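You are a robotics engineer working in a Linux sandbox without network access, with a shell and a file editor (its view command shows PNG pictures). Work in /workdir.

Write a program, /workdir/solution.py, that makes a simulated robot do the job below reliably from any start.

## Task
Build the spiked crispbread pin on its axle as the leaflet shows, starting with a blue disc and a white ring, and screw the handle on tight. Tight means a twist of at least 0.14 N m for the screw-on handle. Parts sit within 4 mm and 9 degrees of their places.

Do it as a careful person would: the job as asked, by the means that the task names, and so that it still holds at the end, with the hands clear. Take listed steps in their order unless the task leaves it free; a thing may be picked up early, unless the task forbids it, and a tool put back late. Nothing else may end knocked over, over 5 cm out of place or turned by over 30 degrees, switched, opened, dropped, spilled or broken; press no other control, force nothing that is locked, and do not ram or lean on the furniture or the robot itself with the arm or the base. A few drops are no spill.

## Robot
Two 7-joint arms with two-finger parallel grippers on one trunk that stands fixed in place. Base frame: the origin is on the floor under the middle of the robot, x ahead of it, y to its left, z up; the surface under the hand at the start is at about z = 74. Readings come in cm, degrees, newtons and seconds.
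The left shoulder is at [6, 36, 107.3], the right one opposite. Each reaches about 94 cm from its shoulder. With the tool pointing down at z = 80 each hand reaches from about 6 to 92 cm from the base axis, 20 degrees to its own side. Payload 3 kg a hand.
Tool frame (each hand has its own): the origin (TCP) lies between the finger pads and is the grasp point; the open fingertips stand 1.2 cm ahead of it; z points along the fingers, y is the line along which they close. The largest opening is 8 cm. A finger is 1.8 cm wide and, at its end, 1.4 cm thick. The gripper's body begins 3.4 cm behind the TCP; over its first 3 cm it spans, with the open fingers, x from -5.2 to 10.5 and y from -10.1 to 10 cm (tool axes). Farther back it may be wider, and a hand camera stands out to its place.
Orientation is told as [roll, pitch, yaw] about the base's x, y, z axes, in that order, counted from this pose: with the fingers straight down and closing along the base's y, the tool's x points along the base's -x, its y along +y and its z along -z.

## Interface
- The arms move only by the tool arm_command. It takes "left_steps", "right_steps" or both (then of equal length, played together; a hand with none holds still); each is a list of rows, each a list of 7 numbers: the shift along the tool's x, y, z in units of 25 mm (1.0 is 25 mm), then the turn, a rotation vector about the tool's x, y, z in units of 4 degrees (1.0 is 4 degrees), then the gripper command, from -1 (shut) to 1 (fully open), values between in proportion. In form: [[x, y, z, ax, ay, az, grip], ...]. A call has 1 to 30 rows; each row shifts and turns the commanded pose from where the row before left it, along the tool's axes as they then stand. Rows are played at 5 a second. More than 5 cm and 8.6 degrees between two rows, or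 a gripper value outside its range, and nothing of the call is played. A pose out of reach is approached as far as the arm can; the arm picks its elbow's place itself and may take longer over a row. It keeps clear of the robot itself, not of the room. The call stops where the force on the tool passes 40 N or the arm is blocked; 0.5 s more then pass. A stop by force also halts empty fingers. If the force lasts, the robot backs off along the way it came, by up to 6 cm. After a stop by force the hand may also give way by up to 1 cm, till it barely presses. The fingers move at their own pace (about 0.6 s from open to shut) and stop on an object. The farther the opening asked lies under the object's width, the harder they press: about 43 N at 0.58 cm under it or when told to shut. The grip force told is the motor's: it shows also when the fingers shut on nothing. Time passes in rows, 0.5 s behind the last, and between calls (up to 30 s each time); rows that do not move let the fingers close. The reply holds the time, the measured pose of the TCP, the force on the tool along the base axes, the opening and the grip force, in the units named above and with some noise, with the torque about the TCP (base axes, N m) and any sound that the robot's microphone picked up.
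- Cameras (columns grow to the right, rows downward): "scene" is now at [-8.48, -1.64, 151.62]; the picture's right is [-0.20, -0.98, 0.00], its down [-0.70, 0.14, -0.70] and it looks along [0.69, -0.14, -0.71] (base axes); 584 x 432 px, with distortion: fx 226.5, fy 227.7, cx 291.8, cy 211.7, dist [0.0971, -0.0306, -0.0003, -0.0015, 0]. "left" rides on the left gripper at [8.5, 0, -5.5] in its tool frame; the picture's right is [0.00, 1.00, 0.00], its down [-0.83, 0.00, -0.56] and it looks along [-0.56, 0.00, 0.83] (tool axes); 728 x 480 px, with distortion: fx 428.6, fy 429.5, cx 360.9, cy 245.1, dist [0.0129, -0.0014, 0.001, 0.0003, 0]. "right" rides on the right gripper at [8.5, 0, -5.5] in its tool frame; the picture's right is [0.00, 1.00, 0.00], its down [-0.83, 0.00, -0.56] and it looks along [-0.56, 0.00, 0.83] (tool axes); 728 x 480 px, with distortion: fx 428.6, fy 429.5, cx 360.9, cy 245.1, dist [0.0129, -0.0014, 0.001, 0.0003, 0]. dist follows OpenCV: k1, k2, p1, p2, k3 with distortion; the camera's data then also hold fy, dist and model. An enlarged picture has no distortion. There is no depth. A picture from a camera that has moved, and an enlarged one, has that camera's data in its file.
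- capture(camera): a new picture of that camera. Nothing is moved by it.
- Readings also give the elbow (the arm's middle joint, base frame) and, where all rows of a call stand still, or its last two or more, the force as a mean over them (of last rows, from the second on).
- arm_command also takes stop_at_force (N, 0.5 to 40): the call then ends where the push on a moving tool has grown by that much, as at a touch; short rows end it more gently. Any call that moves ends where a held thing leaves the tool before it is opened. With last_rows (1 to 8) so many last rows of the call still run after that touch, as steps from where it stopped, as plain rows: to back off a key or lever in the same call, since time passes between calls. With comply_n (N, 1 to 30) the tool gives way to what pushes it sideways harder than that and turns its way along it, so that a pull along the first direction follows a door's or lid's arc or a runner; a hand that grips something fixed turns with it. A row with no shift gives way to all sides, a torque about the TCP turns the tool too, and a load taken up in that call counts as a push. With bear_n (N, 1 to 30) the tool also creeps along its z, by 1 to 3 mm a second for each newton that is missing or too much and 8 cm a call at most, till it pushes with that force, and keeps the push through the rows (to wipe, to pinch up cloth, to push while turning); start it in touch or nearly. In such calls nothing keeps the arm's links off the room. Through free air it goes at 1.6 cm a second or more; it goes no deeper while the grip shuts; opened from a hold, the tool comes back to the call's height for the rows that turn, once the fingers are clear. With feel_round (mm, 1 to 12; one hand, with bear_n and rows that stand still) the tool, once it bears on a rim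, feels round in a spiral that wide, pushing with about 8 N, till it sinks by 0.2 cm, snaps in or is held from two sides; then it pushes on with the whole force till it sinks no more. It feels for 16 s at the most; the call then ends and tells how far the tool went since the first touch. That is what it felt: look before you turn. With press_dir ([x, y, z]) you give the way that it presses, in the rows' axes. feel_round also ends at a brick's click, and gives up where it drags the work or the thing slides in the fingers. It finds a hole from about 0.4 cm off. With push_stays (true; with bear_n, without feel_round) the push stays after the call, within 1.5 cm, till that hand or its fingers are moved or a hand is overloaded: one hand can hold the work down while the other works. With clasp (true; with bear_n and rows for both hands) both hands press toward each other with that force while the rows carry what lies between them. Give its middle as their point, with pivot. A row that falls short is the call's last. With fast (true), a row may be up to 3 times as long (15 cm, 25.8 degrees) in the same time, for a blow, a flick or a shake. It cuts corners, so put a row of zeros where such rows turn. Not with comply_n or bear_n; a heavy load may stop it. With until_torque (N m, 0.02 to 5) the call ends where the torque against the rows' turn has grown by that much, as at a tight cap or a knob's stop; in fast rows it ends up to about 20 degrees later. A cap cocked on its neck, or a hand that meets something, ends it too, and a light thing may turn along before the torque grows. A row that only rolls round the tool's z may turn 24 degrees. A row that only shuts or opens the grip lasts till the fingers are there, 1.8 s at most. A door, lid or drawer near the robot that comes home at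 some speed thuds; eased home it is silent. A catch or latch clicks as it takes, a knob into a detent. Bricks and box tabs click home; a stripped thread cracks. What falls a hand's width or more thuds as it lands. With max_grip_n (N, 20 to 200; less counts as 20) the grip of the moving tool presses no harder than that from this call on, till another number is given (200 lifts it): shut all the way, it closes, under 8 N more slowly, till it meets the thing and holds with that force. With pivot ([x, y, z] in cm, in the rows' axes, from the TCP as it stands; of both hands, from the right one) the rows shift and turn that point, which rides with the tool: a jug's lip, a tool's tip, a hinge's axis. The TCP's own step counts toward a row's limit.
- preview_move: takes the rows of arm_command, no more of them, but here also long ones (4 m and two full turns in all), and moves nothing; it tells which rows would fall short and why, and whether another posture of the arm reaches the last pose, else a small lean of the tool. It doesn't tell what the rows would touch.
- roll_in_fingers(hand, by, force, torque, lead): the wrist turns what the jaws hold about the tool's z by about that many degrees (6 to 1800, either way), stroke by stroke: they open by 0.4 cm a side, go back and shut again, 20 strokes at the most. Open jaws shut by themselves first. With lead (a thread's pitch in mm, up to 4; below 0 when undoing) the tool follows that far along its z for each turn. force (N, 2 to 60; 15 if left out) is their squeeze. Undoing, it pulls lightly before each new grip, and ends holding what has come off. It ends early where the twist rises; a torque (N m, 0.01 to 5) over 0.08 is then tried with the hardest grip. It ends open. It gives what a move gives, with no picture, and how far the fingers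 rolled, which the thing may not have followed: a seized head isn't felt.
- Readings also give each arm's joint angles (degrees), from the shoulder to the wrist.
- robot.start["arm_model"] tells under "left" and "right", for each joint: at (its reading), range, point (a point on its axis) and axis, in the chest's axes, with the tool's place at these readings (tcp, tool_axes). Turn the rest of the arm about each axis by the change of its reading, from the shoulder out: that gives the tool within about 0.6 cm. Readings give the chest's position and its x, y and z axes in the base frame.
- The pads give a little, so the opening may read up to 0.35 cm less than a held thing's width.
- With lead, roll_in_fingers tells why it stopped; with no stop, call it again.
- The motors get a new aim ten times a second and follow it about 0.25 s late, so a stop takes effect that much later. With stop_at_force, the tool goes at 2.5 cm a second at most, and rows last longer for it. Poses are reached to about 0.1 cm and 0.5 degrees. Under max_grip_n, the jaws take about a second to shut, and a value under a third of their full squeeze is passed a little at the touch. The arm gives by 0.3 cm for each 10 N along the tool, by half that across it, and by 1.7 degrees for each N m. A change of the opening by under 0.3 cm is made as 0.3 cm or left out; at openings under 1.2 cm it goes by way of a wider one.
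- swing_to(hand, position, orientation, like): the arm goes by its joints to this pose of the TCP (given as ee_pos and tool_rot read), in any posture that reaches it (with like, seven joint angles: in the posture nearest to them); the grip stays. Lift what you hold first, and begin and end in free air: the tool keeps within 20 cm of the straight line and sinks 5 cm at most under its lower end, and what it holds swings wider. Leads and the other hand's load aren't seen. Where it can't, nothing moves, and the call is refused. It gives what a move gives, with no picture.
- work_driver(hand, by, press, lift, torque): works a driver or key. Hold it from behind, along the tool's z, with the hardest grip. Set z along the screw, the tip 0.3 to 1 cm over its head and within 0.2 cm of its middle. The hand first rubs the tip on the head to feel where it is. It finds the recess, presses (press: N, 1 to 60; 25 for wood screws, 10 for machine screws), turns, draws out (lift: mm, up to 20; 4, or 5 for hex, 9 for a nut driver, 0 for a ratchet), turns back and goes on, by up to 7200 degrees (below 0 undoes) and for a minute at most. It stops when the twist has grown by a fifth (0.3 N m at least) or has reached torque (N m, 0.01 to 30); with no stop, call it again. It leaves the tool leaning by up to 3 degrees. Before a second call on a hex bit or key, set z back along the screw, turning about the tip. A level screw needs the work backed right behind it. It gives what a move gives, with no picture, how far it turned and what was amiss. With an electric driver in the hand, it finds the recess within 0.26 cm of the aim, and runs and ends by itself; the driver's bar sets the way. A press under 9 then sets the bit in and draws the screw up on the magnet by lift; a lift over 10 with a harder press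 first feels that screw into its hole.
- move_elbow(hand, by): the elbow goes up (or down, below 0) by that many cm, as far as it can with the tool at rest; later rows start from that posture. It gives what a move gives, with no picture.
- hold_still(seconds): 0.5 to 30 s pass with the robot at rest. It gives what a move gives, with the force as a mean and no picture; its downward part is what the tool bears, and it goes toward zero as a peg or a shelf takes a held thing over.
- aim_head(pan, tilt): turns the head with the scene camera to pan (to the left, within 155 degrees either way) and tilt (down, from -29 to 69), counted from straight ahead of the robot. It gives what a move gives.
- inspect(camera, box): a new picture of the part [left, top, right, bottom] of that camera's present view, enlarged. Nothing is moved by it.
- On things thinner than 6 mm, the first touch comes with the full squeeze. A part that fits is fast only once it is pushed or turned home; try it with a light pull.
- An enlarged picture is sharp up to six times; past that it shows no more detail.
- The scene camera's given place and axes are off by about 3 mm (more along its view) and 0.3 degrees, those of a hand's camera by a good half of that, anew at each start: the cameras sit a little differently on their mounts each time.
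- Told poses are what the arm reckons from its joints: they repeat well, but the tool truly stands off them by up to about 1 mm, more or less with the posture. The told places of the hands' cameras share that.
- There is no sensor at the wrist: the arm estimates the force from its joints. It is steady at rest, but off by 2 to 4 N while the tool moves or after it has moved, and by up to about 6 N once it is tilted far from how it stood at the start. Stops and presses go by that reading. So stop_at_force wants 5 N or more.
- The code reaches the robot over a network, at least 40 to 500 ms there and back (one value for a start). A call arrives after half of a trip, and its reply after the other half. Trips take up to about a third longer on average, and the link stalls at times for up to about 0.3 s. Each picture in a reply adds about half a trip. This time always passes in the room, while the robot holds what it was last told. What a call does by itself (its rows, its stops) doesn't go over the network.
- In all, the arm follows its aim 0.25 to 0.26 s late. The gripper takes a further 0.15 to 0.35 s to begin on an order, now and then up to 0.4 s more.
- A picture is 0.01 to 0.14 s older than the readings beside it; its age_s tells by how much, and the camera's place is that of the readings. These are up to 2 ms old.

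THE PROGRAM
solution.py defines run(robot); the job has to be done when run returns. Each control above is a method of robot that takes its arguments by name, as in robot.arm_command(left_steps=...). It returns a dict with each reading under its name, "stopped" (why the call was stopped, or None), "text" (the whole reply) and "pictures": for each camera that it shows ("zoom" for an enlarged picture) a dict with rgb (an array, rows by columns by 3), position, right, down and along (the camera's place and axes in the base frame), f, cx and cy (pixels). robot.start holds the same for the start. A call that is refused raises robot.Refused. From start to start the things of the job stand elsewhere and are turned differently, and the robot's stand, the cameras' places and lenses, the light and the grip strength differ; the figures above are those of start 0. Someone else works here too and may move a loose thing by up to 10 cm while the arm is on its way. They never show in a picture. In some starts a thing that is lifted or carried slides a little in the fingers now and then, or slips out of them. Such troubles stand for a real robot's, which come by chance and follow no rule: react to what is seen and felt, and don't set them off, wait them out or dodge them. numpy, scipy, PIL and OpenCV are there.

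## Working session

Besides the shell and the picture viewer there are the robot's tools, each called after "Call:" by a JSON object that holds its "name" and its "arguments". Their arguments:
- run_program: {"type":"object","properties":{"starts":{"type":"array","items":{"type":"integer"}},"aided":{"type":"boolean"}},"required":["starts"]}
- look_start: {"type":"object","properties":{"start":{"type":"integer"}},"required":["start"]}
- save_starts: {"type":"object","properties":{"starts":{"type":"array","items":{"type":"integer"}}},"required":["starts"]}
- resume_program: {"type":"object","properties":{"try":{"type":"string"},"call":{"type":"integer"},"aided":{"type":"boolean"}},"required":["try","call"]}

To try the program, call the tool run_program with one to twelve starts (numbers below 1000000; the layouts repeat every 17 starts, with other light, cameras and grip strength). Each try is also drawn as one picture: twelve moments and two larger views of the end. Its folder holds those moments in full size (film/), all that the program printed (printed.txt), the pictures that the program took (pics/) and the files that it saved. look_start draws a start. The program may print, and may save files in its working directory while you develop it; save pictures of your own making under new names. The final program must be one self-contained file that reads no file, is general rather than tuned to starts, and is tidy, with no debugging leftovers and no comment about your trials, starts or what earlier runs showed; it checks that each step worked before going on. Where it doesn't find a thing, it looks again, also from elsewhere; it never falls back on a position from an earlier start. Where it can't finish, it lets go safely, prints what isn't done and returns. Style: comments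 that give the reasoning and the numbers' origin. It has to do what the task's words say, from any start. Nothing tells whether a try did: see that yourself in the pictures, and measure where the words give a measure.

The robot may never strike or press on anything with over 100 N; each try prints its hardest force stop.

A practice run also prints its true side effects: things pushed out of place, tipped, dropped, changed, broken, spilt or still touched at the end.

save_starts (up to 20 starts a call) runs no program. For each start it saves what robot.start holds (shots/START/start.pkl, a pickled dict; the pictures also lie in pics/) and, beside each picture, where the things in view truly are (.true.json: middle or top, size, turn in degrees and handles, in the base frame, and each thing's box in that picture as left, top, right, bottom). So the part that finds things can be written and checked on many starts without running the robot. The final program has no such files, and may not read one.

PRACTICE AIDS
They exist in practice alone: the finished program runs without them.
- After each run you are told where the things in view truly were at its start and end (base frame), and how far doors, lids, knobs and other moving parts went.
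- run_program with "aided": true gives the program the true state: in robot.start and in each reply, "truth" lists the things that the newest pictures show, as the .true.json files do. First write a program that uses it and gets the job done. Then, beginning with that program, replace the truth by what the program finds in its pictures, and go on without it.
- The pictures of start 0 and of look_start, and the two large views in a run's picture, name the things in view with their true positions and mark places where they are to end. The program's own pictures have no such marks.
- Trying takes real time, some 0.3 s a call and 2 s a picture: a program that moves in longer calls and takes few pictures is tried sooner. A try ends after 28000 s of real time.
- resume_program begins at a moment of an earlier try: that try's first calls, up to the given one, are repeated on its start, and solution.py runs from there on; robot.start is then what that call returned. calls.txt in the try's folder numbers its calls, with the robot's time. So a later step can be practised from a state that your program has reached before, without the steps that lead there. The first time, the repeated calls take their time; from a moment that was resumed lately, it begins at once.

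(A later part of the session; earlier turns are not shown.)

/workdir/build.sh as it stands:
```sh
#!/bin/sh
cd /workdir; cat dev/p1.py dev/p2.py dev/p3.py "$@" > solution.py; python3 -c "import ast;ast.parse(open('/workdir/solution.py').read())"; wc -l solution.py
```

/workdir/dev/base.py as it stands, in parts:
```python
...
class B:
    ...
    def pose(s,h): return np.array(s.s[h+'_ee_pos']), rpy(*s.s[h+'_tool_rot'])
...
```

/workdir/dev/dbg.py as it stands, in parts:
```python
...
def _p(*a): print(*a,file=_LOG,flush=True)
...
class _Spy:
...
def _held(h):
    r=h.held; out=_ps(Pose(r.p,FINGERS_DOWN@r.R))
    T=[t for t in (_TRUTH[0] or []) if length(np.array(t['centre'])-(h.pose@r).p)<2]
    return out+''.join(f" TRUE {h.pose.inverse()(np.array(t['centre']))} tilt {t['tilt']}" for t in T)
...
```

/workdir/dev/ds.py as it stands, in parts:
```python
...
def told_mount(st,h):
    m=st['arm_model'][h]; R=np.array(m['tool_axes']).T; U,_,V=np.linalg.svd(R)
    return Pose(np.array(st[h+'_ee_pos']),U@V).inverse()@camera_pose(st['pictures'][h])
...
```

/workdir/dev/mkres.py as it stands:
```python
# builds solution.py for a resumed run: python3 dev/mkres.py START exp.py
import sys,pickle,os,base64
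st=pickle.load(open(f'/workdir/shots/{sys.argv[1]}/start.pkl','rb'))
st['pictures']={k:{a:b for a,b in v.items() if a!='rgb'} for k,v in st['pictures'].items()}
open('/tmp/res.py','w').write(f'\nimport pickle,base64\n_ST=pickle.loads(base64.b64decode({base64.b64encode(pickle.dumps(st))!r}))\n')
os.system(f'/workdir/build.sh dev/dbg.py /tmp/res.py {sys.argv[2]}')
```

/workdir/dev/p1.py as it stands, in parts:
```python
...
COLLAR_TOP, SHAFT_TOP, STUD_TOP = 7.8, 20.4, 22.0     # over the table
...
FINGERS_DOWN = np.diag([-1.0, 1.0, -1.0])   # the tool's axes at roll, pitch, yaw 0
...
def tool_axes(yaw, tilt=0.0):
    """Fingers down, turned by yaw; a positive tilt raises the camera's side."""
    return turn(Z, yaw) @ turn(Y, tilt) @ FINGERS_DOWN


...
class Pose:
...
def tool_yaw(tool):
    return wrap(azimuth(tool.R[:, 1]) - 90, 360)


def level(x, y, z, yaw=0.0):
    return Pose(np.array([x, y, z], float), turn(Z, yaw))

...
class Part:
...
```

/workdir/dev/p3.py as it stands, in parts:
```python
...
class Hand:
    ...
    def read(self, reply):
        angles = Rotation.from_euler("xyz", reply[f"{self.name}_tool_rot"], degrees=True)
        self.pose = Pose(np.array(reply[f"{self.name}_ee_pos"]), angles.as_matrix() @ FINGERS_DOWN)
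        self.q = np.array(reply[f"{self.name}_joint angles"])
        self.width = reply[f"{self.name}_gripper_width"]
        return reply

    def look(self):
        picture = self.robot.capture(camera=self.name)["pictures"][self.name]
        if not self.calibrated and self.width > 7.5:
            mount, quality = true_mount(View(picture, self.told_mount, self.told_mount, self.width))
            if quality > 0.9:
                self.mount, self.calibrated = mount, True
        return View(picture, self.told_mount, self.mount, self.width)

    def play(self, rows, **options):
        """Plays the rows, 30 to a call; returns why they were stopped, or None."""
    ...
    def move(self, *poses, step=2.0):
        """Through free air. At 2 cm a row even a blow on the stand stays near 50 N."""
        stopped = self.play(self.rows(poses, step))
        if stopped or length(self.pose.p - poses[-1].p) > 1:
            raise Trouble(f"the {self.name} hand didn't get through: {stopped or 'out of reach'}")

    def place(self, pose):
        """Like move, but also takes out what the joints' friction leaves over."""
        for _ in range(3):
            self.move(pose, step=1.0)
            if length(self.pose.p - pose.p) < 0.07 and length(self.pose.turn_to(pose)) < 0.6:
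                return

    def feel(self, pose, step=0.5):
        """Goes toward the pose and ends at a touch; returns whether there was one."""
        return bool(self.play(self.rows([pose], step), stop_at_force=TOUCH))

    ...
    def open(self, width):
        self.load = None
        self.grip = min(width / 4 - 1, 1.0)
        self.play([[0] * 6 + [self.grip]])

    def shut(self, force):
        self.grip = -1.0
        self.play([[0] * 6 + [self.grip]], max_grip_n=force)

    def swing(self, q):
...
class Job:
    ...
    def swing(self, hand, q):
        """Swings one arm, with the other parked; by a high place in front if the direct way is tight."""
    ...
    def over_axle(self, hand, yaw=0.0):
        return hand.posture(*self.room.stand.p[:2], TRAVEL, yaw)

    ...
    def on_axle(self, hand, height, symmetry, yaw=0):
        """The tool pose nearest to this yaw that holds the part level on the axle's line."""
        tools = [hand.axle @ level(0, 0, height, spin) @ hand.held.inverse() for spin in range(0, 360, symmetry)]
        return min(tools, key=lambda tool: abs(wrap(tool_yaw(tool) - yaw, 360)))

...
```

```bash
cd /workdir; cut -c1-260 runs/010_start13/dbg.txt | sed 's/q \[[^]]*, \([-0-9]*\)\]/q7 \1/' | sed "s/'name': //; s/'centre'//"; tail -5 runs/010_start13/calls.txt | cut -c1-300; ls runs/010_start13/pics | tail
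```

```text
['stopped', 'text', 'time_s', 'left_ee_pos', 'left_tool_rot', 'left_force', 'left_wrist_torque', 'left_gripper_width', 'left_finger_force', 'left_joint angles', 'left_elbow', 'right_ee_pos', 'right_tool_rot', 'right_force', 'right_wrist_torque', 'right_gripper
[[-164.  164.]
 [ -99.   99.]
 [-164.  164.]
 [   6.  174.]
 [-164.  164.]
 [ -33.  179.]
 [-209.  119.]] [[-164.  164.]
 [ -99.   99.]
 [-164.  164.]
 [   6.  174.]
 [-164.  164.]
 [ -33.  179.]
 [-209.  119.]]
  #1 t635.7 swing l n0 [61.98, 5.02, 104.99] [-0.1, -0.1, 10.3] F [-1.3, -1.8, -1.6] T -0.02 w 2.0 29.1 q7 39 {'like': [28.96, 16.89, 0.0, 99.11, 0.0, 64.0, 38.97]}  
  #2 t636.7 arm_c l n2 [61.98, 5.0, 102.05] [0.0, 0.0, 9.8] F [-0.4, -0.3, -0.1] T 0.14 w 2.0 29.1 q7 39   
> check_load 
  #3 capture left
    fit[check_load] [0.15 0.01 0.83] [180.    2.6 179.8] moved [ 0.15  0.01 -0.24] q 0.91
< check_load [0.15 0.01 0.83] [-0.  -2.6  0.2] TRUE [-0.12 -0.02  1.05] tilt 0
   TRUTH above {'screw-on handle', : [62.1, 5.0, 101.0], 'yaw': -170.0, 'tilt': 0, 'foot_top_z': [97.5, 104.5]}
   TRUTH above {'pin axle', : [62.0, 5.0, 85.4], 'yaw': -90.0, 'tilt': 0, 'foot_top_z': [74.8, 96.0]}
  #4 t638.1 arm_c l n2 [62.29, 4.99, 100.69] [0.0, 2.9, 9.7] F [-0.8, 0.3, -1.3] T -0.04 w 2.0 29.4 q7 37   
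  #5 t639.0 arm_c l n1 [62.1, 5.03, 100.78] [0.0, 2.3, 9.7] F [-0.4, -0.4, -1.9] T -0.08 w 2.0 29.2 q7 37   
  #6 t639.9 arm_c l n1 [62.26, 4.99, 100.69] [0.0, 2.8, 9.8] F [-0.9, -0.3, -0.7] T 0.08 w 2.0 29.3 q7 37   
   TRUTH close {'screw-on handle', : [62.3, 5.0, 99.6], 'yaw': -170.0, 'tilt': 3, 'foot_top_z': [96.1, 103.2]}
   TRUTH close {'pin axle', : [62.0, 5.0, 85.4], 'yaw': -90.0, 'tilt': 0, 'foot_top_z': [74.8, 96.0]}
  #7 t642.5 arm_c l n10 [62.22, 4.96, 99.94] [0.1, 2.7, 9.7] F [-0.1, -0.6, -1.1] T 0.06 w 2.0 29.8 q7 37 {'stop_at_force': 7} stopped in row 10 (left hand): the force on the tool changed by as much as was asked; the commanded pose now 
   TRUTH touch {'screw-on handle', : [62.3, 4.9, 98.9], 'yaw': -170.0, 'tilt': 1, 'foot_top_z': [95.3, 102.4]}
   TRUTH touch {'pin axle', : [62.1, 4.9, 85.4], 'yaw': -90.0, 'tilt': 1, 'foot_top_z': [74.8, 96.0]}
  #8 capture left
  #9 t644.2 arm_c l n5 [62.26, 4.95, 99.93] [0.1, 2.7, 9.7] F [-0.7, -0.7, 4.6] T 0.11 w 2.0 29.0 q7 37 {'bear_n': 5}  
   TRUTH bear {'screw-on handle', : [62.3, 4.9, 98.9], 'yaw': -170.0, 'tilt': 1, 'foot_top_z': [95.3, 102.4]}
   TRUTH bear {'pin axle', : [62.1, 4.9, 85.4], 'yaw': -90.0, 'tilt': 1, 'foot_top_z': [74.8, 96.0]}
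  #10 t647.8 arm_c l n15 [62.25, 5.07, 99.86] [-0.2, -2.2, -170.1] F [0.2, 0.0, 4.2] T 0.17 w 2.0 29.6 q7 -135 {'bear_n': 4, 'until_torque': 0.25}  
   TRUTH turned {'screw-on handle', : [62.1, 5.0, 98.8], 'yaw': 10.0, 'tilt': 0, 'foot_top_z': [95.3, 102.3]}
   TRUTH turned {'pin axle', : [62.0, 5.0, 85.4], 'yaw': -91.0, 'tilt': 0, 'foot_top_z': [74.8, 96.0]}
  #11 capture left
  #12 t649.6 arm_c l n1 [62.22, 5.05, 99.86] [-0.3, -2.1, -170.1] F [-0.1, -0.6, -1.3] T 0.17 w 4.49 0.0 q7 -135   
   TRUTH open {'screw-on handle', : [62.0, 5.0, 98.8], 'yaw': 10.0, 'tilt': 0, 'foot_top_z': [95.3, 102.3]}
   TRUTH open {'pin axle', : [62.0, 5.0, 85.4], 'yaw': -91.0, 'tilt': 0, 'foot_top_z': [74.8, 96.0]}
  #13 t651.8 arm_c l n8 [62.22, 4.98, 99.56] [0.3, 2.5, 10.3] F [-0.2, -1.1, -1.1] T -0.01 w 4.49 0.0 q7 38   
  #14 t653.4 arm_c l n1 [62.22, 4.99, 99.59] [0.3, 2.6, 10.0] F [-0.1, -0.5, -1.9] T 0.1 w 2.0 29.2 q7 38 {'max_grip_n': 35}  
   TRUTH shut {'screw-on handle', : [62.0, 4.9, 98.8], 'yaw': 10.0, 'tilt': 0, 'foot_top_z': [95.3, 102.3]}
   TRUTH shut {'pin axle', : [62.0, 4.9, 85.4], 'yaw': -91.0, 'tilt': 0, 'foot_top_z': [74.8, 96.0]}
  #15 t657.4 arm_c l n15 [62.23, 5.04, 99.53] [-0.4, -2.0, -170.2] F [-2.3, 0.8, 6.5] T 0.1 w 2.0 29.3 q7 -135 {'bear_n': 4, 'until_torque': 0.25}  
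   TRUTH turned {'screw-on handle', : [62.4, 5.0, 98.8], 'yaw': -170.0, 'tilt': 1, 'foot_top_z': [95.2, 102.3]}
   TRUTH turned {'pin axle', : [62.2, 5.0, 85.4], 'yaw': -90.0, 'tilt': 1, 'foot_top_z': [74.8, 96.0]}
  #16 t658.8 arm_c l n1 [62.24, 5.05, 99.52] [-0.4, -2.0, -170.4] F [-1.8, -0.6, 0.3] T 0.09 w 4.49 0.2 q7 -135   
   TRUTH open {'screw-on handle', : [62.0, 5.0, 98.8], 'yaw': -170.0, 'tilt': 0, 'foot_top_z': [95.3, 102.3]}
   TRUTH open {'pin axle', : [62.0, 5.0, 85.4], 'yaw': -90.0, 'tilt': 0, 'foot_top_z': [74.8, 96.0]}
  #17 t661.0 arm_c l n8 [62.2, 5.0, 99.19] [0.2, 2.5, 10.1] F [-0.5, -0.2, -1.3] T 0.2 w 4.49 0.1 q7 38   
  #18 t662.6 arm_c l n1 [62.2, 4.99, 99.31] [0.0, 2.5, 9.6] F [-0.5, -0.8, -2.0] T 0.06 w 2.0 28.8 q7 38 {'max_grip_n': 35}  
   TRUTH shut {'screw-on handle', : [62.0, 4.9, 98.8], 'yaw': -170.0, 'tilt': 0, 'foot_top_z': [95.3, 102.3]}
   TRUTH shut {'pin axle', : [62.0, 4.9, 85.4], 'yaw': -90.0, 'tilt': 0, 'foot_top_z': [74.8, 96.0]}
  #19 t668.2 arm_c l n15 [62.18, 5.02, 99.24] [-0.5, -2.0, -170.2] F [-0.4, 0.2, 3.9] T 0.12 w 2.0 29.0 q7 -134 {'bear_n': 4, 'until_torque': 0.25}  
   TRUTH turned {'screw-on handle', : [62.4, 5.0, 98.7], 'yaw': 10.0, 'tilt': 1, 'foot_top_z': [95.2, 102.2]}
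   TRUTH turned {'pin axle', : [62.1, 5.0, 85.4], 'yaw': -91.0, 'tilt': 1, 'foot_top_z': [74.8, 96.0]}
  #20 t669.8 arm_c l n1 [62.17, 5.02, 99.24] [-0.5, -2.0, -170.2] F [0.2, -0.1, -1.5] T 0.08 w 4.49 0.1 q7 -134   
   TRUTH open {'screw-on handle', : [62.0, 5.0, 98.7], 'yaw': 10.0, 'tilt': 0, 'foot_top_z': [95.2, 102.2]}
   TRUTH open {'pin axle', : [62.0, 5.0, 85.4], 'yaw': -90.0, 'tilt': 0, 'foot_top_z': [74.8, 96.0]}
  #21 t672.0 arm_c l n8 [62.24, 5.05, 98.96] [0.0, 2.5, 10.1] F [-1.5, 0.8, -0.5] T 0.03 w 4.49 0.0 q7 39   
  #22 t673.7 arm_c l n1 [62.17, 5.02, 98.95] [0.0, 2.5, 9.9] F [-0.6, 0.8, -0.8] T 0.16 w 2.0 29.3 q7 39 {'max_grip_n': 35}  
   TRUTH shut {'screw-on handle', : [62.0, 5.0, 98.7], 'yaw': 10.0, 'tilt': 0, 'foot_top_z': [95.2, 102.2]}
   TRUTH shut {'pin axle', : [62.0, 5.0, 85.4], 'yaw': -90.0, 'tilt': 0, 'foot_top_z': [74.8, 96.0]}
  #23 t677.3 arm_c l n15 [62.18, 5.01, 98.87] [-0.3, -2.2, -170.3] F [-1.9, -0.4, 4.1] T 0.16 w 2.0 29.1 q7 -134 {'bear_n': 4, 'until_torque': 0.25}  
   TRUTH turned {'screw-on handle', : [62.3, 5.0, 98.7], 'yaw': -170.0, 'tilt': 1, 'foot_top_z': [95.1, 102.2]}
   TRUTH turned {'pin axle', : [62.1, 5.0, 85.4], 'yaw': -91.0, 'tilt': 1, 'foot_top_z': [74.8, 96.0]}
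  #24 t678.9 arm_c l n1 [62.17, 5.01, 98.88] [-0.4, -2.1, -170.4] F [-1.4, -1.3, -1.6] T 0.12 w 4.49 0.0 q7 -134   
   TRUTH open {'screw-on handle', : [62.0, 5.0, 98.7], 'yaw': -170.0, 'tilt': 0, 'foot_top_z': [95.2, 102.2]}
   TRUTH open {'pin axle', : [62.0, 5.0, 85.4], 'yaw': -91.0, 'tilt': 0, 'foot_top_z': [74.8, 96.0]}
  #25 t681.1 arm_c l n8 [62.23, 4.99, 98.85] [0.0, 2.3, 10.1] F [-1.0, -0.6, 4.1] T 0.17 w 4.49 0.1 q7 39   
  #26 t682.7 arm_c l n1 [62.27, 4.97, 98.84] [-0.1, 2.4, 9.9] F [-1.4, 0.1, 4.6] T 0.02 w 2.9 29.0 q7 39 {'max_grip_n': 35}  
   TRUTH shut {'screw-on handle', : [62.0, 4.9, 98.7], 'yaw': -72.0, 'tilt': 0, 'foot_top_z': [95.2, 102.2]}
   TRUTH shut {'pin axle', : [62.0, 4.9, 85.4], 'yaw': -90.0, 'tilt': 0, 'foot_top_z': [74.8, 96.0]}
  #27 t688.0 arm_c l n15 [62.16, 5.0, 98.8] [-0.7, -2.1, -169.9] F [0.2, 0.1, 4.1] T 0.11 w 2.87 29.3 q7 -133 {'bear_n': 4, 'until_torque': 0.25}  
   TRUTH turned {'screw-on handle', : [62.4, 5.0, 98.6], 'yaw': 107.0, 'tilt': 1, 'foot_top_z': [95.1, 102.2]}
   TRUTH turned {'pin axle', : [62.1, 5.0, 85.4], 'yaw': -90.0, 'tilt': 1, 'foot_top_z': [74.8, 96.0]}
  #28 t689.6 arm_c l n1 [62.14, 5.0, 98.8] [-0.7, -2.1, -169.9] F [0.4, -0.7, -0.5] T 0.01 w 4.47 0.0 q7 -133   
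   TRUTH open {'screw-on handle', : [62.0, 5.0, 98.6], 'yaw': 107.0, 'tilt': 0, 'foot_top_z': [95.1, 102.1]}
   TRUTH open {'pin axle', : [62.0, 5.0, 85.4], 'yaw': -90.0, 'tilt': 0, 'foot_top_z': [74.8, 96.0]}
  #29 t691.8 arm_c l n8 [62.25, 4.87, 98.87] [0.0, 2.4, 10.2] F [0.9, 0.1, 4.7] T 0.04 w 4.47 0.1 q7 39   
  #30 t693.5 arm_c l n1 [62.24, 4.99, 98.87] [-0.1, 2.2, 10.1] F [-0.1, 1.4, 3.7] T 0.18 w 2.84 29.1 q7 39 {'max_grip_n': 35}  
   TRUTH shut {'screw-on handle', : [61.9, 4.9, 98.7], 'yaw': -131.0, 'tilt': 0, 'foot_top_z': [95.2, 102.2]}
   TRUTH shut {'pin axle', : [62.0, 4.9, 85.4], 'yaw': -89.0, 'tilt': 0, 'foot_top_z': [74.8, 96.0]}
  #31 t697.1 arm_c l n15 [62.19, 5.08, 98.81] [-0.8, -2.2, -170.0] F [-2.0, 0.3, 3.6] T 0.0 w 2.81 29.1 q7 -133 {'bear_n': 4, 'until_torque': 0.25}  
   TRUTH turned {'screw-on handle', : [62.5, 5.1, 98.6], 'yaw': 47.0, 'tilt': 1, 'foot_top_z': [95.1, 102.2]}
   TRUTH turned {'pin axle', : [62.2, 5.0, 85.4], 'yaw': -90.0, 'tilt': 1, 'foot_top_z': [74.8, 96.0]}
  #32 capture left
  #33 t698.9 arm_c l n1 [62.18, 5.09, 98.81] [-0.8, -2.2, -169.9] F [-2.1, -0.9, -0.5] T 0.0 w 4.52 0.1 q7 -133   
   TRUTH open {'screw-on handle', : [62.0, 5.0, 98.6], 'yaw': 47.0, 'tilt': 0, 'foot_top_z': [95.1, 102.1]}
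   TRUTH open {'pin axle', : [62.0, 5.0, 85.4], 'yaw': -90.0, 'tilt': 0, 'foot_top_z': [74.8, 96.0]}
  #34 t701.0 arm_c l n8 [62.15, 4.92, 98.8] [0.0, 2.3, 10.6] F [0.3, -0.5, 2.0] T -0.01 w 4.52 0.0 q7 40   
  #35 t702.7 arm_c l n1 [62.17, 4.93, 98.8] [0.1, 2.4, 10.0] F [-1.0, 0.0, 3.9] T 0.09 w 2.96 28.7 q7 39 {'max_grip_n': 35}  
   TRUTH shut {'screw-on handle', : [62.1, 4.9, 98.6], 'yaw': 115.0, 'tilt': 0, 'foot_top_z': [95.1, 102.2]}
   TRUTH shut {'pin axle', : [62.0, 4.9, 85.4], 'yaw': -89.0, 'tilt': 0, 'foot_top_z': [74.8, 96.0]}
  #36 t703.7 arm_c l n1 [62.19, 4.94, 98.79] [0.0, 2.2, 10.3] F [-1.0, -0.1, 3.3] T 0.13 w 4.47 0.2 q7 40   
  #37 t705.1 arm_c l n4 [62.15, 4.98, 105.55] [0.1, 2.4, 9.8] F [-0.6, -0.8, -2.5] T 0.03 w 4.47 0.3 q7 39   
  #38 capture left
   TRUTH end {'screw-on handle', : [62.0, 5.0, 98.6], 'yaw': 116.0, 'tilt': 0, 'foot_top_z': [95.1, 102.1]}
   TRUTH end {'pin axle', : [62.0, 5.0, 85.4], 'yaw': -89.0, 'tilt': 0, 'foot_top_z': [74.8, 96.0]}
429 701.0 s arm_command
430 702.7 s arm_command
431 703.7 s arm_command
432 705.1 s arm_command
433 705.2 s capture
444_left.json
444_left.png
449_left.json
449_left.png
453_left.json
453_left.png
475_left.json
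475_left.png
481_left.json
481_left.png
```

```bash
cd /workdir; cat > dev/xcommon.py <<'E'
def tr(tag):
    for t in _TRUTH[0] or []:
        if 'handle' in t['name']: _p('   TRUTH',tag,t['centre'],t['yaw'],t['tilt'],t['foot_top_z'])
def setup13(robot):
    now=robot.start
    r=_Spy(robot); r.start=_ST; job=Job(r)
    for h in job.hands: h.read(now)
    L,R=job.hands; L.mount=Pose(np.array([8.58,.21,-5.38]),L.told_mount.R); L.calibrated=True; R.parked=True
    L.axle=job.room.stand=level(62.01,4.99,73.99); job.room.leaflet=level(84.6,6.5,74,7); job.room.stack_top=94.6
    L.grip=-1; L.load=Part('handle',None,0); L.held=Pose(np.array([0,0,1.07]),FINGERS_DOWN); L.entry=L.pose
    return job,L,r
E
cat > dev/x2.py <<'E'
def run(robot):
    job,h,r=setup13(robot)
    job.swing(h,job.over_axle(h,10))
    h.move(job.on_axle(h,STUD_TOP+5,5,10)); h.look()
    h.place(job.on_axle(h,STUD_TOP+3.9,5,10)); tr('close')
    h.feel(job.on_axle(h,STUD_TOP+2.3,5,10),step=.15); tr('touch')
    z=h.pose.p[2]
    for k in range(22):
        y0=tool_yaw(h.pose)
        s=h.play([[0,0,0,0,0,1.5,-1]]*30,bear_n=3,until_torque=.15); tr('turned')
        if s: break
        h.open(4.5)
        h.play([[0,0,0,0,0,-5.625,h.grip]]*8)
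        z-=.05
        h.place(Pose(np.array([62.01,4.99,z]),tool_axes(10)))
        h.shut(35)
    h.look()
    _p(r.hold_still(seconds=2)['text'])
    for k in range(16):
        h.play([[0,0,0,0,0,.25,-1]]*3+[[0]*6+[-1]]*5,max_grip_n=200); tr('step')
    h.open(4.5); h.move(h.pose+7*Z); h.look(); tr('end')
E
python3 dev/mkres.py 13 "dev/xcommon.py dev/x2.py"
```

```text
1539 solution.py
```

Call:
{"name": "resume_program", "arguments": {"try": "009_start13", "call": 395, "aided": true}}

```text
start 13: the program ran to its end; ended at 689 s after 27 calls; force stops 0; side effects: none; picture: runs/011_start13/film.png
truly, at the start (base frame, cm): end disc middle [63.6, 38.7, 74.4], turned -164.0 degrees; white spiked ring middle [42.4, -8.8, 74.5], turned 20.0 degrees; ring spacer middle [70.2, -2.7, 74.4], turned -122.0 degrees; green spiked ring middle [49.7, 38.4, 74.5], turned 165.0 degrees; ring spacer middle [77.4, -4.4, 74.4], turned -150.0 degrees; white spiked ring middle [47.3, -18.7, 74.5], turned -146.0 degrees; ring spacer middle [47.8, 21.7, 74.4], turned 122.0 degrees; green spiked ring middle [53.4, -1.8, 74.5], turned -98.0 degrees; ring spacer middle [73.5, -20.9, 74.4], turned -50.0 degrees; white spiked ring middle [44.8, 10.9, 74.5], turned -118.0 degrees; ring spacer middle [57.5, 19.6, 74.4], turned 17.0 degrees; green spiked ring middle [70.5, 17.6, 74.5], turned -130.0 degrees; end disc middle [63.0, -16.1, 74.4], turned 155.0 degrees; screw-on handle middle [72.7, -12.2, 75.5], turned -178.0 degrees; pin axle middle [62.0, 5.0, 85.4], turned -90.0 degrees
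truly, at the end (base frame, cm): end disc middle [62.0, 5.0, 94.1], turned -166.0 degrees; white spiked ring middle [62.0, 5.0, 87.2], turned -3.0 degrees; green spiked ring middle [62.0, 5.0, 85.2], turned 177.0 degrees; white spiked ring middle [62.0, 5.0, 91.1], turned -94.0 degrees; green spiked ring middle [62.0, 4.9, 93.1], turned -92.0 degrees; white spiked ring middle [62.0, 5.0, 83.2], turned -93.0 degrees; green spiked ring middle [62.0, 5.0, 89.2], turned 177.0 degrees; end disc middle [61.9, 5.0, 82.2], turned 153.0 degrees; screw-on handle middle [62.0, 5.0, 98.8], turned 9.0 degrees; crispbread pin leaflet middle [94.0, 7.5, 87.3], turned -83.0 degrees
```

```bash
cd /workdir; cut -c1-330 runs/011_start13/dbg.txt | sed 's/q \[[^]]*, \([-0-9]*\)\]/q7 \1/' | awk 'NR<24 || /n30|TRUTH|n8 .*200|[a-z]: /' | grep -v "^left_\|^right_\|^chest\|^head"
```

```text
  #1 t635.7 swing l n0 [61.98, 5.02, 104.99] [-0.1, -0.1, 10.3] F [-1.3, -1.8, -1.6] T -0.02 w 2.0 29.1 q7 39 {'like': [28.96, 16.89, 0.0, 99.11, 0.0, 64.0, 38.97]}  
  #2 t636.7 arm_c l n2 [61.98, 5.0, 102.05] [0.0, 0.0, 9.8] F [-0.4, -0.3, -0.1] T 0.14 w 2.0 29.1 q7 39   
  #3 capture left
  #4 t637.9 arm_c l n2 [62.0, 4.99, 100.95] [0.0, 0.0, 9.8] F [-0.9, 0.3, -1.2] T 0.0 w 2.0 28.9 q7 39   
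   TRUTH close [62.1, 5.0, 99.9] -170.0 0 [96.4, 103.4]
  #5 t640.9 arm_c l n11 [62.07, 4.96, 99.92] [0.1, 0.0, 9.8] F [-1.1, -0.2, 0.9] T 0.05 w 2.0 29.3 q7 39 {'stop_at_force': 7} stopped in row 11 (left hand): the force on the tool changed by as much as was asked; the commanded pose now lies on the row's line, as far along as the tool got {'stopped in row 1
   TRUTH touch [62.1, 4.9, 98.9] -170.0 0 [95.4, 102.4]
  #6 t648.2 arm_c l n30 [62.09, 4.98, 99.88] [-0.1, 0.1, -123.2] F [-1.3, 0.3, -0.3] T 0.17 w 2.0 29.0 q7 -90 {'bear_n': 3, 'until_torque': 0.15} stopped in row 23 (left hand): the torque grew by the amount asked; the commanded pose is now the measured one {'stopped in row 23 (left hand)': 'the torque g
   TRUTH turned [62.0, 4.9, 98.8] 57.0 0 [95.3, 102.3]
  #7 capture left
  #8 t651.0 hold_ r n0 [42.07, -44.94, 108.02] [0.2, 0.0, -0.1] F [-0.6, -2.0, -1.1] T 0.07 w 8.0 0.1 q7 -14 {'seconds': 2}  
time_s: 651.0
  #9 t653.1 arm_c l n8 [62.09, 4.96, 99.88] [0.0, 0.1, -125.9] F [-0.3, -0.5, -1.0] T 0.05 w 2.0 29.4 q7 -92 {'max_grip_n': 200}  
   TRUTH step [62.0, 4.8, 98.8] 54.0 0 [95.3, 102.3]
  #10 t655.3 arm_c l n8 [62.1, 4.96, 99.88] [-0.1, 0.1, -128.9] F [-0.6, -0.6, -0.3] T 0.15 w 2.0 29.0 q7 -95 {'max_grip_n': 200}  
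   TRUTH step [62.0, 4.8, 98.8] 51.0 0 [95.3, 102.3]
  #11 t657.5 arm_c l n8 [62.11, 4.98, 99.88] [-0.1, 0.1, -132.0] F [0.0, -0.6, -0.1] T 0.09 w 2.0 28.8 q7 -98 {'max_grip_n': 200}  
   TRUTH step [62.0, 4.9, 98.8] 48.0 0 [95.3, 102.3]
  #12 t659.7 arm_c l n8 [62.12, 4.98, 99.88] [-0.1, 0.1, -135.0] F [-0.9, -1.6, -0.1] T 0.15 w 2.0 29.5 q7 -101 {'max_grip_n': 200}  
   TRUTH step [62.0, 4.9, 98.8] 45.0 0 [95.3, 102.3]
  #13 t661.9 arm_c l n8 [62.12, 4.97, 99.88] [-0.1, 0.1, -138.1] F [-0.3, -1.1, -0.5] T 0.06 w 2.0 29.1 q7 -104 {'max_grip_n': 200}  
   TRUTH step [62.0, 4.9, 98.8] 42.0 0 [95.3, 102.3]
  #14 t664.1 arm_c l n8 [62.12, 4.97, 99.87] [-0.1, 0.1, -140.8] F [-0.5, -0.6, -1.7] T 0.03 w 2.0 29.1 q7 -106 {'max_grip_n': 200}  
   TRUTH step [62.0, 4.9, 98.8] 39.0 0 [95.3, 102.3]
  #15 t666.2 arm_c l n8 [62.11, 4.98, 99.88] [-0.1, 0.0, -143.9] F [-1.3, -0.4, -1.0] T 0.01 w 2.0 29.2 q7 -110 {'max_grip_n': 200}  
   TRUTH step [62.0, 4.9, 98.8] 36.0 0 [95.3, 102.3]
  #16 t668.4 arm_c l n8 [62.12, 4.99, 99.88] [-0.1, 0.0, -147.0] F [-1.4, -0.4, -1.0] T 0.12 w 2.0 29.6 q7 -112 {'max_grip_n': 200}  
   TRUTH step [62.0, 4.9, 98.8] 33.0 0 [95.3, 102.3]
  #17 t670.6 arm_c l n8 [62.12, 4.99, 99.88] [-0.1, 0.0, -150.1] F [-1.6, 0.4, -1.5] T 0.06 w 2.0 29.0 q7 -116 {'max_grip_n': 200}  
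   TRUTH step [62.0, 4.9, 98.8] 30.0 0 [95.3, 102.3]
  #18 t672.8 arm_c l n8 [62.12, 4.98, 99.88] [-0.1, 0.0, -152.8] F [-0.1, 0.6, -1.3] T 0.07 w 2.0 28.4 q7 -118 {'max_grip_n': 200}  
   TRUTH step [62.0, 4.9, 98.8] 27.0 0 [95.3, 102.3]
  #19 t675.0 arm_c l n8 [62.13, 4.98, 99.88] [-0.1, 0.0, -156.1] F [-0.5, -0.7, -0.3] T 0.06 w 2.0 29.1 q7 -121 {'max_grip_n': 200}  
   TRUTH step [62.0, 4.9, 98.8] 24.0 0 [95.3, 102.3]
  #20 t677.2 arm_c l n8 [62.14, 5.0, 99.88] [-0.1, -0.1, -159.1] F [-0.1, 0.8, -0.8] T 0.05 w 2.0 28.9 q7 -124 {'max_grip_n': 200}  
   TRUTH step [62.0, 4.9, 98.8] 21.0 0 [95.3, 102.3]
  #21 t679.3 arm_c l n8 [62.09, 5.0, 99.88] [-0.1, 0.0, -162.0] F [0.9, -1.6, -0.4] T 0.06 w 2.0 29.3 q7 -127 {'max_grip_n': 200}  
   TRUTH step [61.9, 4.9, 98.8] 18.0 0 [95.3, 102.3]
  #22 t681.5 arm_c l n8 [62.1, 4.99, 99.88] [-0.1, 0.0, -165.2] F [0.6, -1.0, -0.1] T 0.13 w 2.0 29.0 q7 -130 {'max_grip_n': 200}  
   TRUTH step [61.9, 4.9, 98.8] 15.0 0 [95.3, 102.3]
  #23 t683.7 arm_c l n8 [62.1, 4.99, 99.87] [-0.1, 0.0, -168.1] F [0.1, 0.3, -0.6] T 0.12 w 2.0 29.3 q7 -133 {'max_grip_n': 200}  
   TRUTH step [61.9, 4.9, 98.8] 12.0 0 [95.3, 102.3]
  #24 t685.9 arm_c l n8 [62.11, 5.0, 99.87] [-0.1, 0.0, -170.8] F [-0.8, -0.7, -0.2] T -0.02 w 2.0 29.0 q7 -135 {'max_grip_n': 200}  
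   TRUTH step [61.9, 4.9, 98.8] 9.0 0 [95.3, 102.3]
   TRUTH end [62.0, 5.0, 98.8] 9.0 0 [95.3, 102.3]
```

```bash
cd /workdir; cat > dev/x2.py <<'E'
def run(robot):
    job,h,r=setup13(robot)
    def twist(n=10):
        v=[robot.hold_still(seconds=.5) for _ in range(n)]; T=np.array([x['left_wrist_torque'] for x in v]); h.read(v[-1])
        _p('   TWIST',T.mean(0),T.std(0),'yaw',round(tool_yaw(h.pose),1),h.width,v[-1]['left_finger_force'],[k for x in v for k in x if 'heard' in k or 'sound' in k])
    job.swing(h,job.over_axle(h,10))
    h.move(job.on_axle(h,STUD_TOP+5,5,10)); h.look()
    h.place(job.on_axle(h,STUD_TOP+3.9,5,10)); tr('close')
    h.feel(job.on_axle(h,STUD_TOP+2.3,5,10),step=.15); tr('touch')
    z=h.pose.p[2]
    for k in range(22):
        s=h.play([[0,0,0,0,0,1.5,-1]]*30,bear_n=3,until_torque=.25); tr('turned')
        if s: break
        h.open(4.5)
        h.play([[0,0,0,0,0,-5.625,h.grip]]*8)
        z-=.05
        h.place(Pose(np.array([62.01,4.99,z]),tool_axes(10)))
        h.shut(200)
    h.look(); twist()
    h.open(4.5); twist(); h.shut(200); twist()
    for k in range(10):
        h.play([[0,0,0,0,0,.25,-1]]*3); tr('step'); twist(6)
    h.open(4.5); twist(); h.move(h.pose+7*Z); h.look(); tr('end')
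E
python3 dev/mkres.py 13 "dev/xcommon.py dev/x2.py"
```

```text
1541 solution.py
```

Call:
{"name": "resume_program", "arguments": {"try": "009_start13", "call": 395, "aided": true}}

```text
start 13: the program ran to its end; ended at 940 s after 197 calls; force stops 0; side effects: none; picture: runs/012_start13/film.png
truly, at the start (base frame, cm): end disc middle [63.6, 38.7, 74.4], turned -164.0 degrees; white spiked ring middle [42.4, -8.8, 74.5], turned 20.0 degrees; ring spacer middle [70.2, -2.7, 74.4], turned -122.0 degrees; green spiked ring middle [49.7, 38.4, 74.5], turned 165.0 degrees; ring spacer middle [77.4, -4.4, 74.4], turned -150.0 degrees; white spiked ring middle [47.3, -18.7, 74.5], turned -146.0 degrees; ring spacer middle [47.8, 21.7, 74.4], turned 122.0 degrees; green spiked ring middle [53.4, -1.8, 74.5], turned -98.0 degrees; ring spacer middle [73.5, -20.9, 74.4], turned -50.0 degrees; white spiked ring middle [44.8, 10.9, 74.5], turned -118.0 degrees; ring spacer middle [57.5, 19.6, 74.4], turned 17.0 degrees; green spiked ring middle [70.5, 17.6, 74.5], turned -130.0 degrees; end disc middle [63.0, -16.1, 74.4], turned 155.0 degrees; screw-on handle middle [72.7, -12.2, 75.5], turned -178.0 degrees; pin axle middle [62.0, 5.0, 85.4], turned -90.0 degrees
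truly, at the end (base frame, cm): end disc middle [62.0, 5.1, 94.1], turned -167.0 degrees; white spiked ring middle [62.0, 5.0, 87.2], turned -4.0 degrees; green spiked ring middle [62.0, 5.0, 85.2], turned 176.0 degrees; white spiked ring middle [62.0, 5.0, 91.1], turned -94.0 degrees; green spiked ring middle [62.0, 5.0, 93.1], turned -93.0 degrees; white spiked ring middle [62.0, 5.0, 83.2], turned -94.0 degrees; green spiked ring middle [62.0, 5.0, 89.2], turned 176.0 degrees; end disc middle [61.9, 5.0, 82.2], turned 152.0 degrees; screw-on handle middle [62.0, 5.0, 98.3], turned -173.0 degrees; crispbread pin leaflet middle [94.0, 7.5, 87.3], turned -83.0 degrees
```

```bash
cd /workdir; cut -c1-270 runs/012_start13/dbg.txt | sed 's/q \[[^]]*, \([-0-9]*\)\]/q7 \1/' | awk '(NR>5&&NR<18) || /n30|TRUTH|TWIST|heard/' | sed "s/{'bear_n': 3, 'until_torque': 0.25}//"
```

```text
   TRUTH close [62.1, 5.0, 99.9] -170.0 0 [96.4, 103.4]
  #5 t640.8 arm_c l n11 [62.06, 4.97, 99.92] [0.1, 0.0, 9.8] F [-1.1, -0.1, 1.5] T 0.09 w 2.0 29.3 q7 39 {'stop_at_force': 7} stopped in row 11 (left hand): the force on the tool changed by as much as was asked; the commanded pose now lies on the
   TRUTH touch [62.1, 5.0, 98.9] -170.0 0 [95.4, 102.4]
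  #6 t647.3 arm_c l n30 [62.11, 4.95, 99.87] [-0.1, 0.1, -169.9] F [-0.2, -0.5, 2.9] T 0.07 w 2.0 29.0 q7 -134   
   TRUTH turned [61.9, 4.9, 98.8] 10.0 0 [95.3, 102.3]
  #7 t648.9 arm_c l n1 [62.08, 4.97, 99.84] [-0.1, 0.1, -169.8] F [-1.0, -0.5, -0.4] T 0.05 w 4.49 0.0 q7 -134   
  #8 t651.2 arm_c l n8 [62.05, 4.94, 99.75] [-0.1, 0.2, 10.4] F [0.4, -0.2, -1.8] T 0.09 w 4.49 0.0 q7 40   
  #9 t652.0 arm_c l n1 [62.04, 5.0, 99.86] [0.0, -0.3, 9.8] F [-0.4, -1.4, -1.4] T 0.01 w 4.49 0.0 q7 39   
  #10 t653.2 arm_c l n1 [62.03, 5.0, 99.85] [0.0, -0.3, 9.8] F [-0.3, -1.4, -1.4] T 0.03 w 2.0 28.8 q7 39 {'max_grip_n': 200}  
  #11 t661.8 arm_c l n30 [62.04, 5.0, 99.78] [0.0, 0.0, -170.2] F [-0.4, -0.5, 1.8] T 0.03 w 2.0 29.2 q7 -134   
   TRUTH turned [62.0, 5.0, 98.8] -170.0 0 [95.3, 102.3]
  #12 t662.9 arm_c l n1 [62.03, 5.03, 99.64] [0.0, 0.0, -170.2] F [-0.9, -0.4, -1.6] T 0.06 w 4.49 0.0 q7 -134   
  #13 t665.1 arm_c l n8 [62.04, 5.02, 99.64] [0.2, 0.0, 10.0] F [-0.9, -0.8, -1.1] T 0.2 w 4.49 0.1 q7 40   
  #16 t674.2 arm_c l n30 [62.03, 4.98, 99.82] [-0.1, 0.0, -170.3] F [0.3, -0.2, 2.8] T 0.02 w 2.0 29.6 q7 -134   
   TRUTH turned [62.0, 5.0, 98.7] 10.0 0 [95.2, 102.2]
  #22 t689.4 arm_c l n30 [62.03, 4.94, 99.72] [-0.2, 0.2, -170.1] F [0.7, 0.4, 2.7] T 0.06 w 2.0 29.6 q7 -133   
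   TRUTH turned [61.9, 4.9, 98.7] -170.0 0 [95.2, 102.2]
  #29 t703.4 arm_c l n30 [62.04, 4.97, 99.67] [-0.1, 0.0, -169.8] F [-0.5, 0.3, 2.5] T 0.13 w 2.0 28.5 q7 -133   
   TRUTH turned [62.0, 4.9, 98.6] 10.0 0 [95.1, 102.1]
  #36 t717.4 arm_c l n30 [62.06, 5.04, 99.68] [0.0, 0.0, -170.3] F [0.9, -0.9, 3.3] T 0.03 w 2.0 29.2 q7 -133   
   TRUTH turned [61.9, 5.0, 98.6] -170.0 0 [95.1, 102.1]
  #42 t732.6 arm_c l n30 [62.05, 4.95, 99.56] [0.0, 0.2, -170.1] F [-0.5, 0.7, 3.0] T 0.14 w 2.0 29.0 q7 -132   
   TRUTH turned [62.0, 4.9, 98.5] 10.0 0 [95.0, 102.0]
  #49 t747.5 arm_c l n30 [62.05, 5.02, 99.48] [0.0, 0.2, -170.1] F [-0.9, -1.0, 2.1] T 0.14 w 2.0 28.9 q7 -132   
   TRUTH turned [62.0, 5.0, 98.5] -170.0 0 [95.0, 102.0]
  #56 t761.8 arm_c l n30 [62.12, 4.92, 99.47] [-0.3, -0.1, -169.8] F [-0.2, -1.2, 3.3] T 0.0 w 2.0 28.7 q7 -132   
   TRUTH turned [62.0, 4.9, 98.4] 10.0 0 [94.9, 101.9]
  #61 t773.8 arm_c l n30 [62.09, 4.96, 99.4] [-0.1, -0.1, -170.4] F [-0.9, -0.5, 3.2] T 0.07 w 2.0 28.9 q7 -133   
   TRUTH turned [62.0, 4.9, 98.4] -170.0 0 [94.9, 101.9]
  #67 t790.2 arm_c l n30 [62.08, 4.98, 99.35] [-0.1, 0.0, -170.1] F [0.2, -0.1, 3.9] T 0.16 w 2.0 29.0 q7 -132   
   TRUTH turned [62.0, 5.0, 98.3] 10.0 0 [94.8, 101.8]
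  #74 t805.5 arm_c l n30 [62.07, 5.02, 99.39] [0.1, 0.1, -169.6] F [0.4, 0.0, 3.0] T 0.26 w 2.0 28.9 q7 -132   
   TRUTH turned [62.0, 5.0, 98.3] -170.0 0 [94.8, 101.8]
  #81 t813.8 arm_c l n30 [62.06, 4.98, 99.27] [0.1, -0.3, 5.5] F [-0.6, 0.0, 0.0] T 0.11 w 2.03 29.2 q7 37  stopped in row 3 (left hand): the torque grew by the amount asked; the commanded pose is now the measu
   TRUTH turned [62.0, 5.0, 98.3] -173.0 0 [94.8, 101.8]
   TWIST [-0.16  0.09  0.24] [0.01 0.01 0.08] yaw 5.5 2.03 28.9 []
   TWIST [-0.12  0.03  0.07] [0.01 0.01 0.  ] yaw 5.0 4.52 0.1 []
   TWIST [-0.14  0.03  0.21] [0.01 0.01 0.04] yaw 5.4 2.03 29.2 []
   TRUTH step [62.0, 5.0, 98.3] -174.0 0 [94.8, 101.8]
   TWIST [-0.11  0.02  0.71] [0.   0.01 0.02] yaw 3.5 2.03 29.0 []
   TRUTH step [62.0, 5.0, 98.3] -174.0 0 [94.8, 101.8]
   TWIST [-0.31  0.08  0.88] [0.01 0.01 0.02] yaw 0.4 2.12 29.1 []
   TRUTH step [62.0, 5.0, 98.3] -174.0 0 [94.8, 101.8]
   TWIST [-0.24  0.1   0.79] [0.02 0.01 0.02] yaw -2.7 2.2 29.0 []
   TRUTH step [62.1, 4.9, 98.3] -174.0 0 [94.8, 101.8]
   TWIST [-0.12 -0.09  0.75] [0.01 0.   0.02] yaw -5.6 2.26 28.9 []
   TRUTH step [62.1, 4.9, 98.3] -174.0 0 [94.8, 101.8]
   TWIST [-0.2  -0.09  0.85] [0.02 0.01 0.02] yaw -8.6 2.35 29.0 []
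   TRUTH step [62.0, 5.0, 98.3] -174.0 0 [94.8, 101.8]
   TWIST [-0.02 -0.24  0.83] [0.   0.   0.01] yaw -11.4 2.41 29.0 []
   TRUTH step [62.0, 4.9, 98.3] -174.0 0 [94.8, 101.8]
   TWIST [-0.2  -0.22  0.82] [0.08 0.02 0.05] yaw -14.2 2.49 28.8 []
   TRUTH step [62.0, 4.9, 98.3] -174.0 0 [94.8, 101.8]
   TWIST [-0.18 -0.32  0.8 ] [0.01 0.01 0.02] yaw -17.5 2.58 29.1 []
   TRUTH step [62.0, 4.9, 98.3] -174.0 0 [94.8, 101.8]
   TWIST [-0.18 -0.34  0.7 ] [0.05 0.02 0.03] yaw -20.6 2.64 29.1 []
   TRUTH step [62.0, 5.0, 98.3] -174.0 0 [94.8, 101.8]
   TWIST [-0.16 -0.1   0.65] [0.01 0.   0.04] yaw -23.5 2.7 28.7 []
   TWIST [ 0.01 -0.09  0.05] [0.01 0.01 0.01] yaw -24.5 4.52 0.1 []
   TRUTH end [62.0, 5.0, 98.3] -173.0 0 [94.8, 101.8]
```

```bash
cd /workdir
ls runs/012_start13/film | tr '\n' ' '; python3 -c "
import cv2; im=cv2.imread('runs/012_start13/film.png'); print(im.shape); h=im.shape[0]; cv2.imwrite('pics/m1.png',im[int(h*.55):])"
```

```text
00_630s.png 01_665s.png 02_665s.png 03_703s.png 04_747s.png 05_790s.png 06_790s.png 07_832s.png 08_877s.png 09_924s.png 10_924s.png 11_940s.png (1000, 1280, 3)
```

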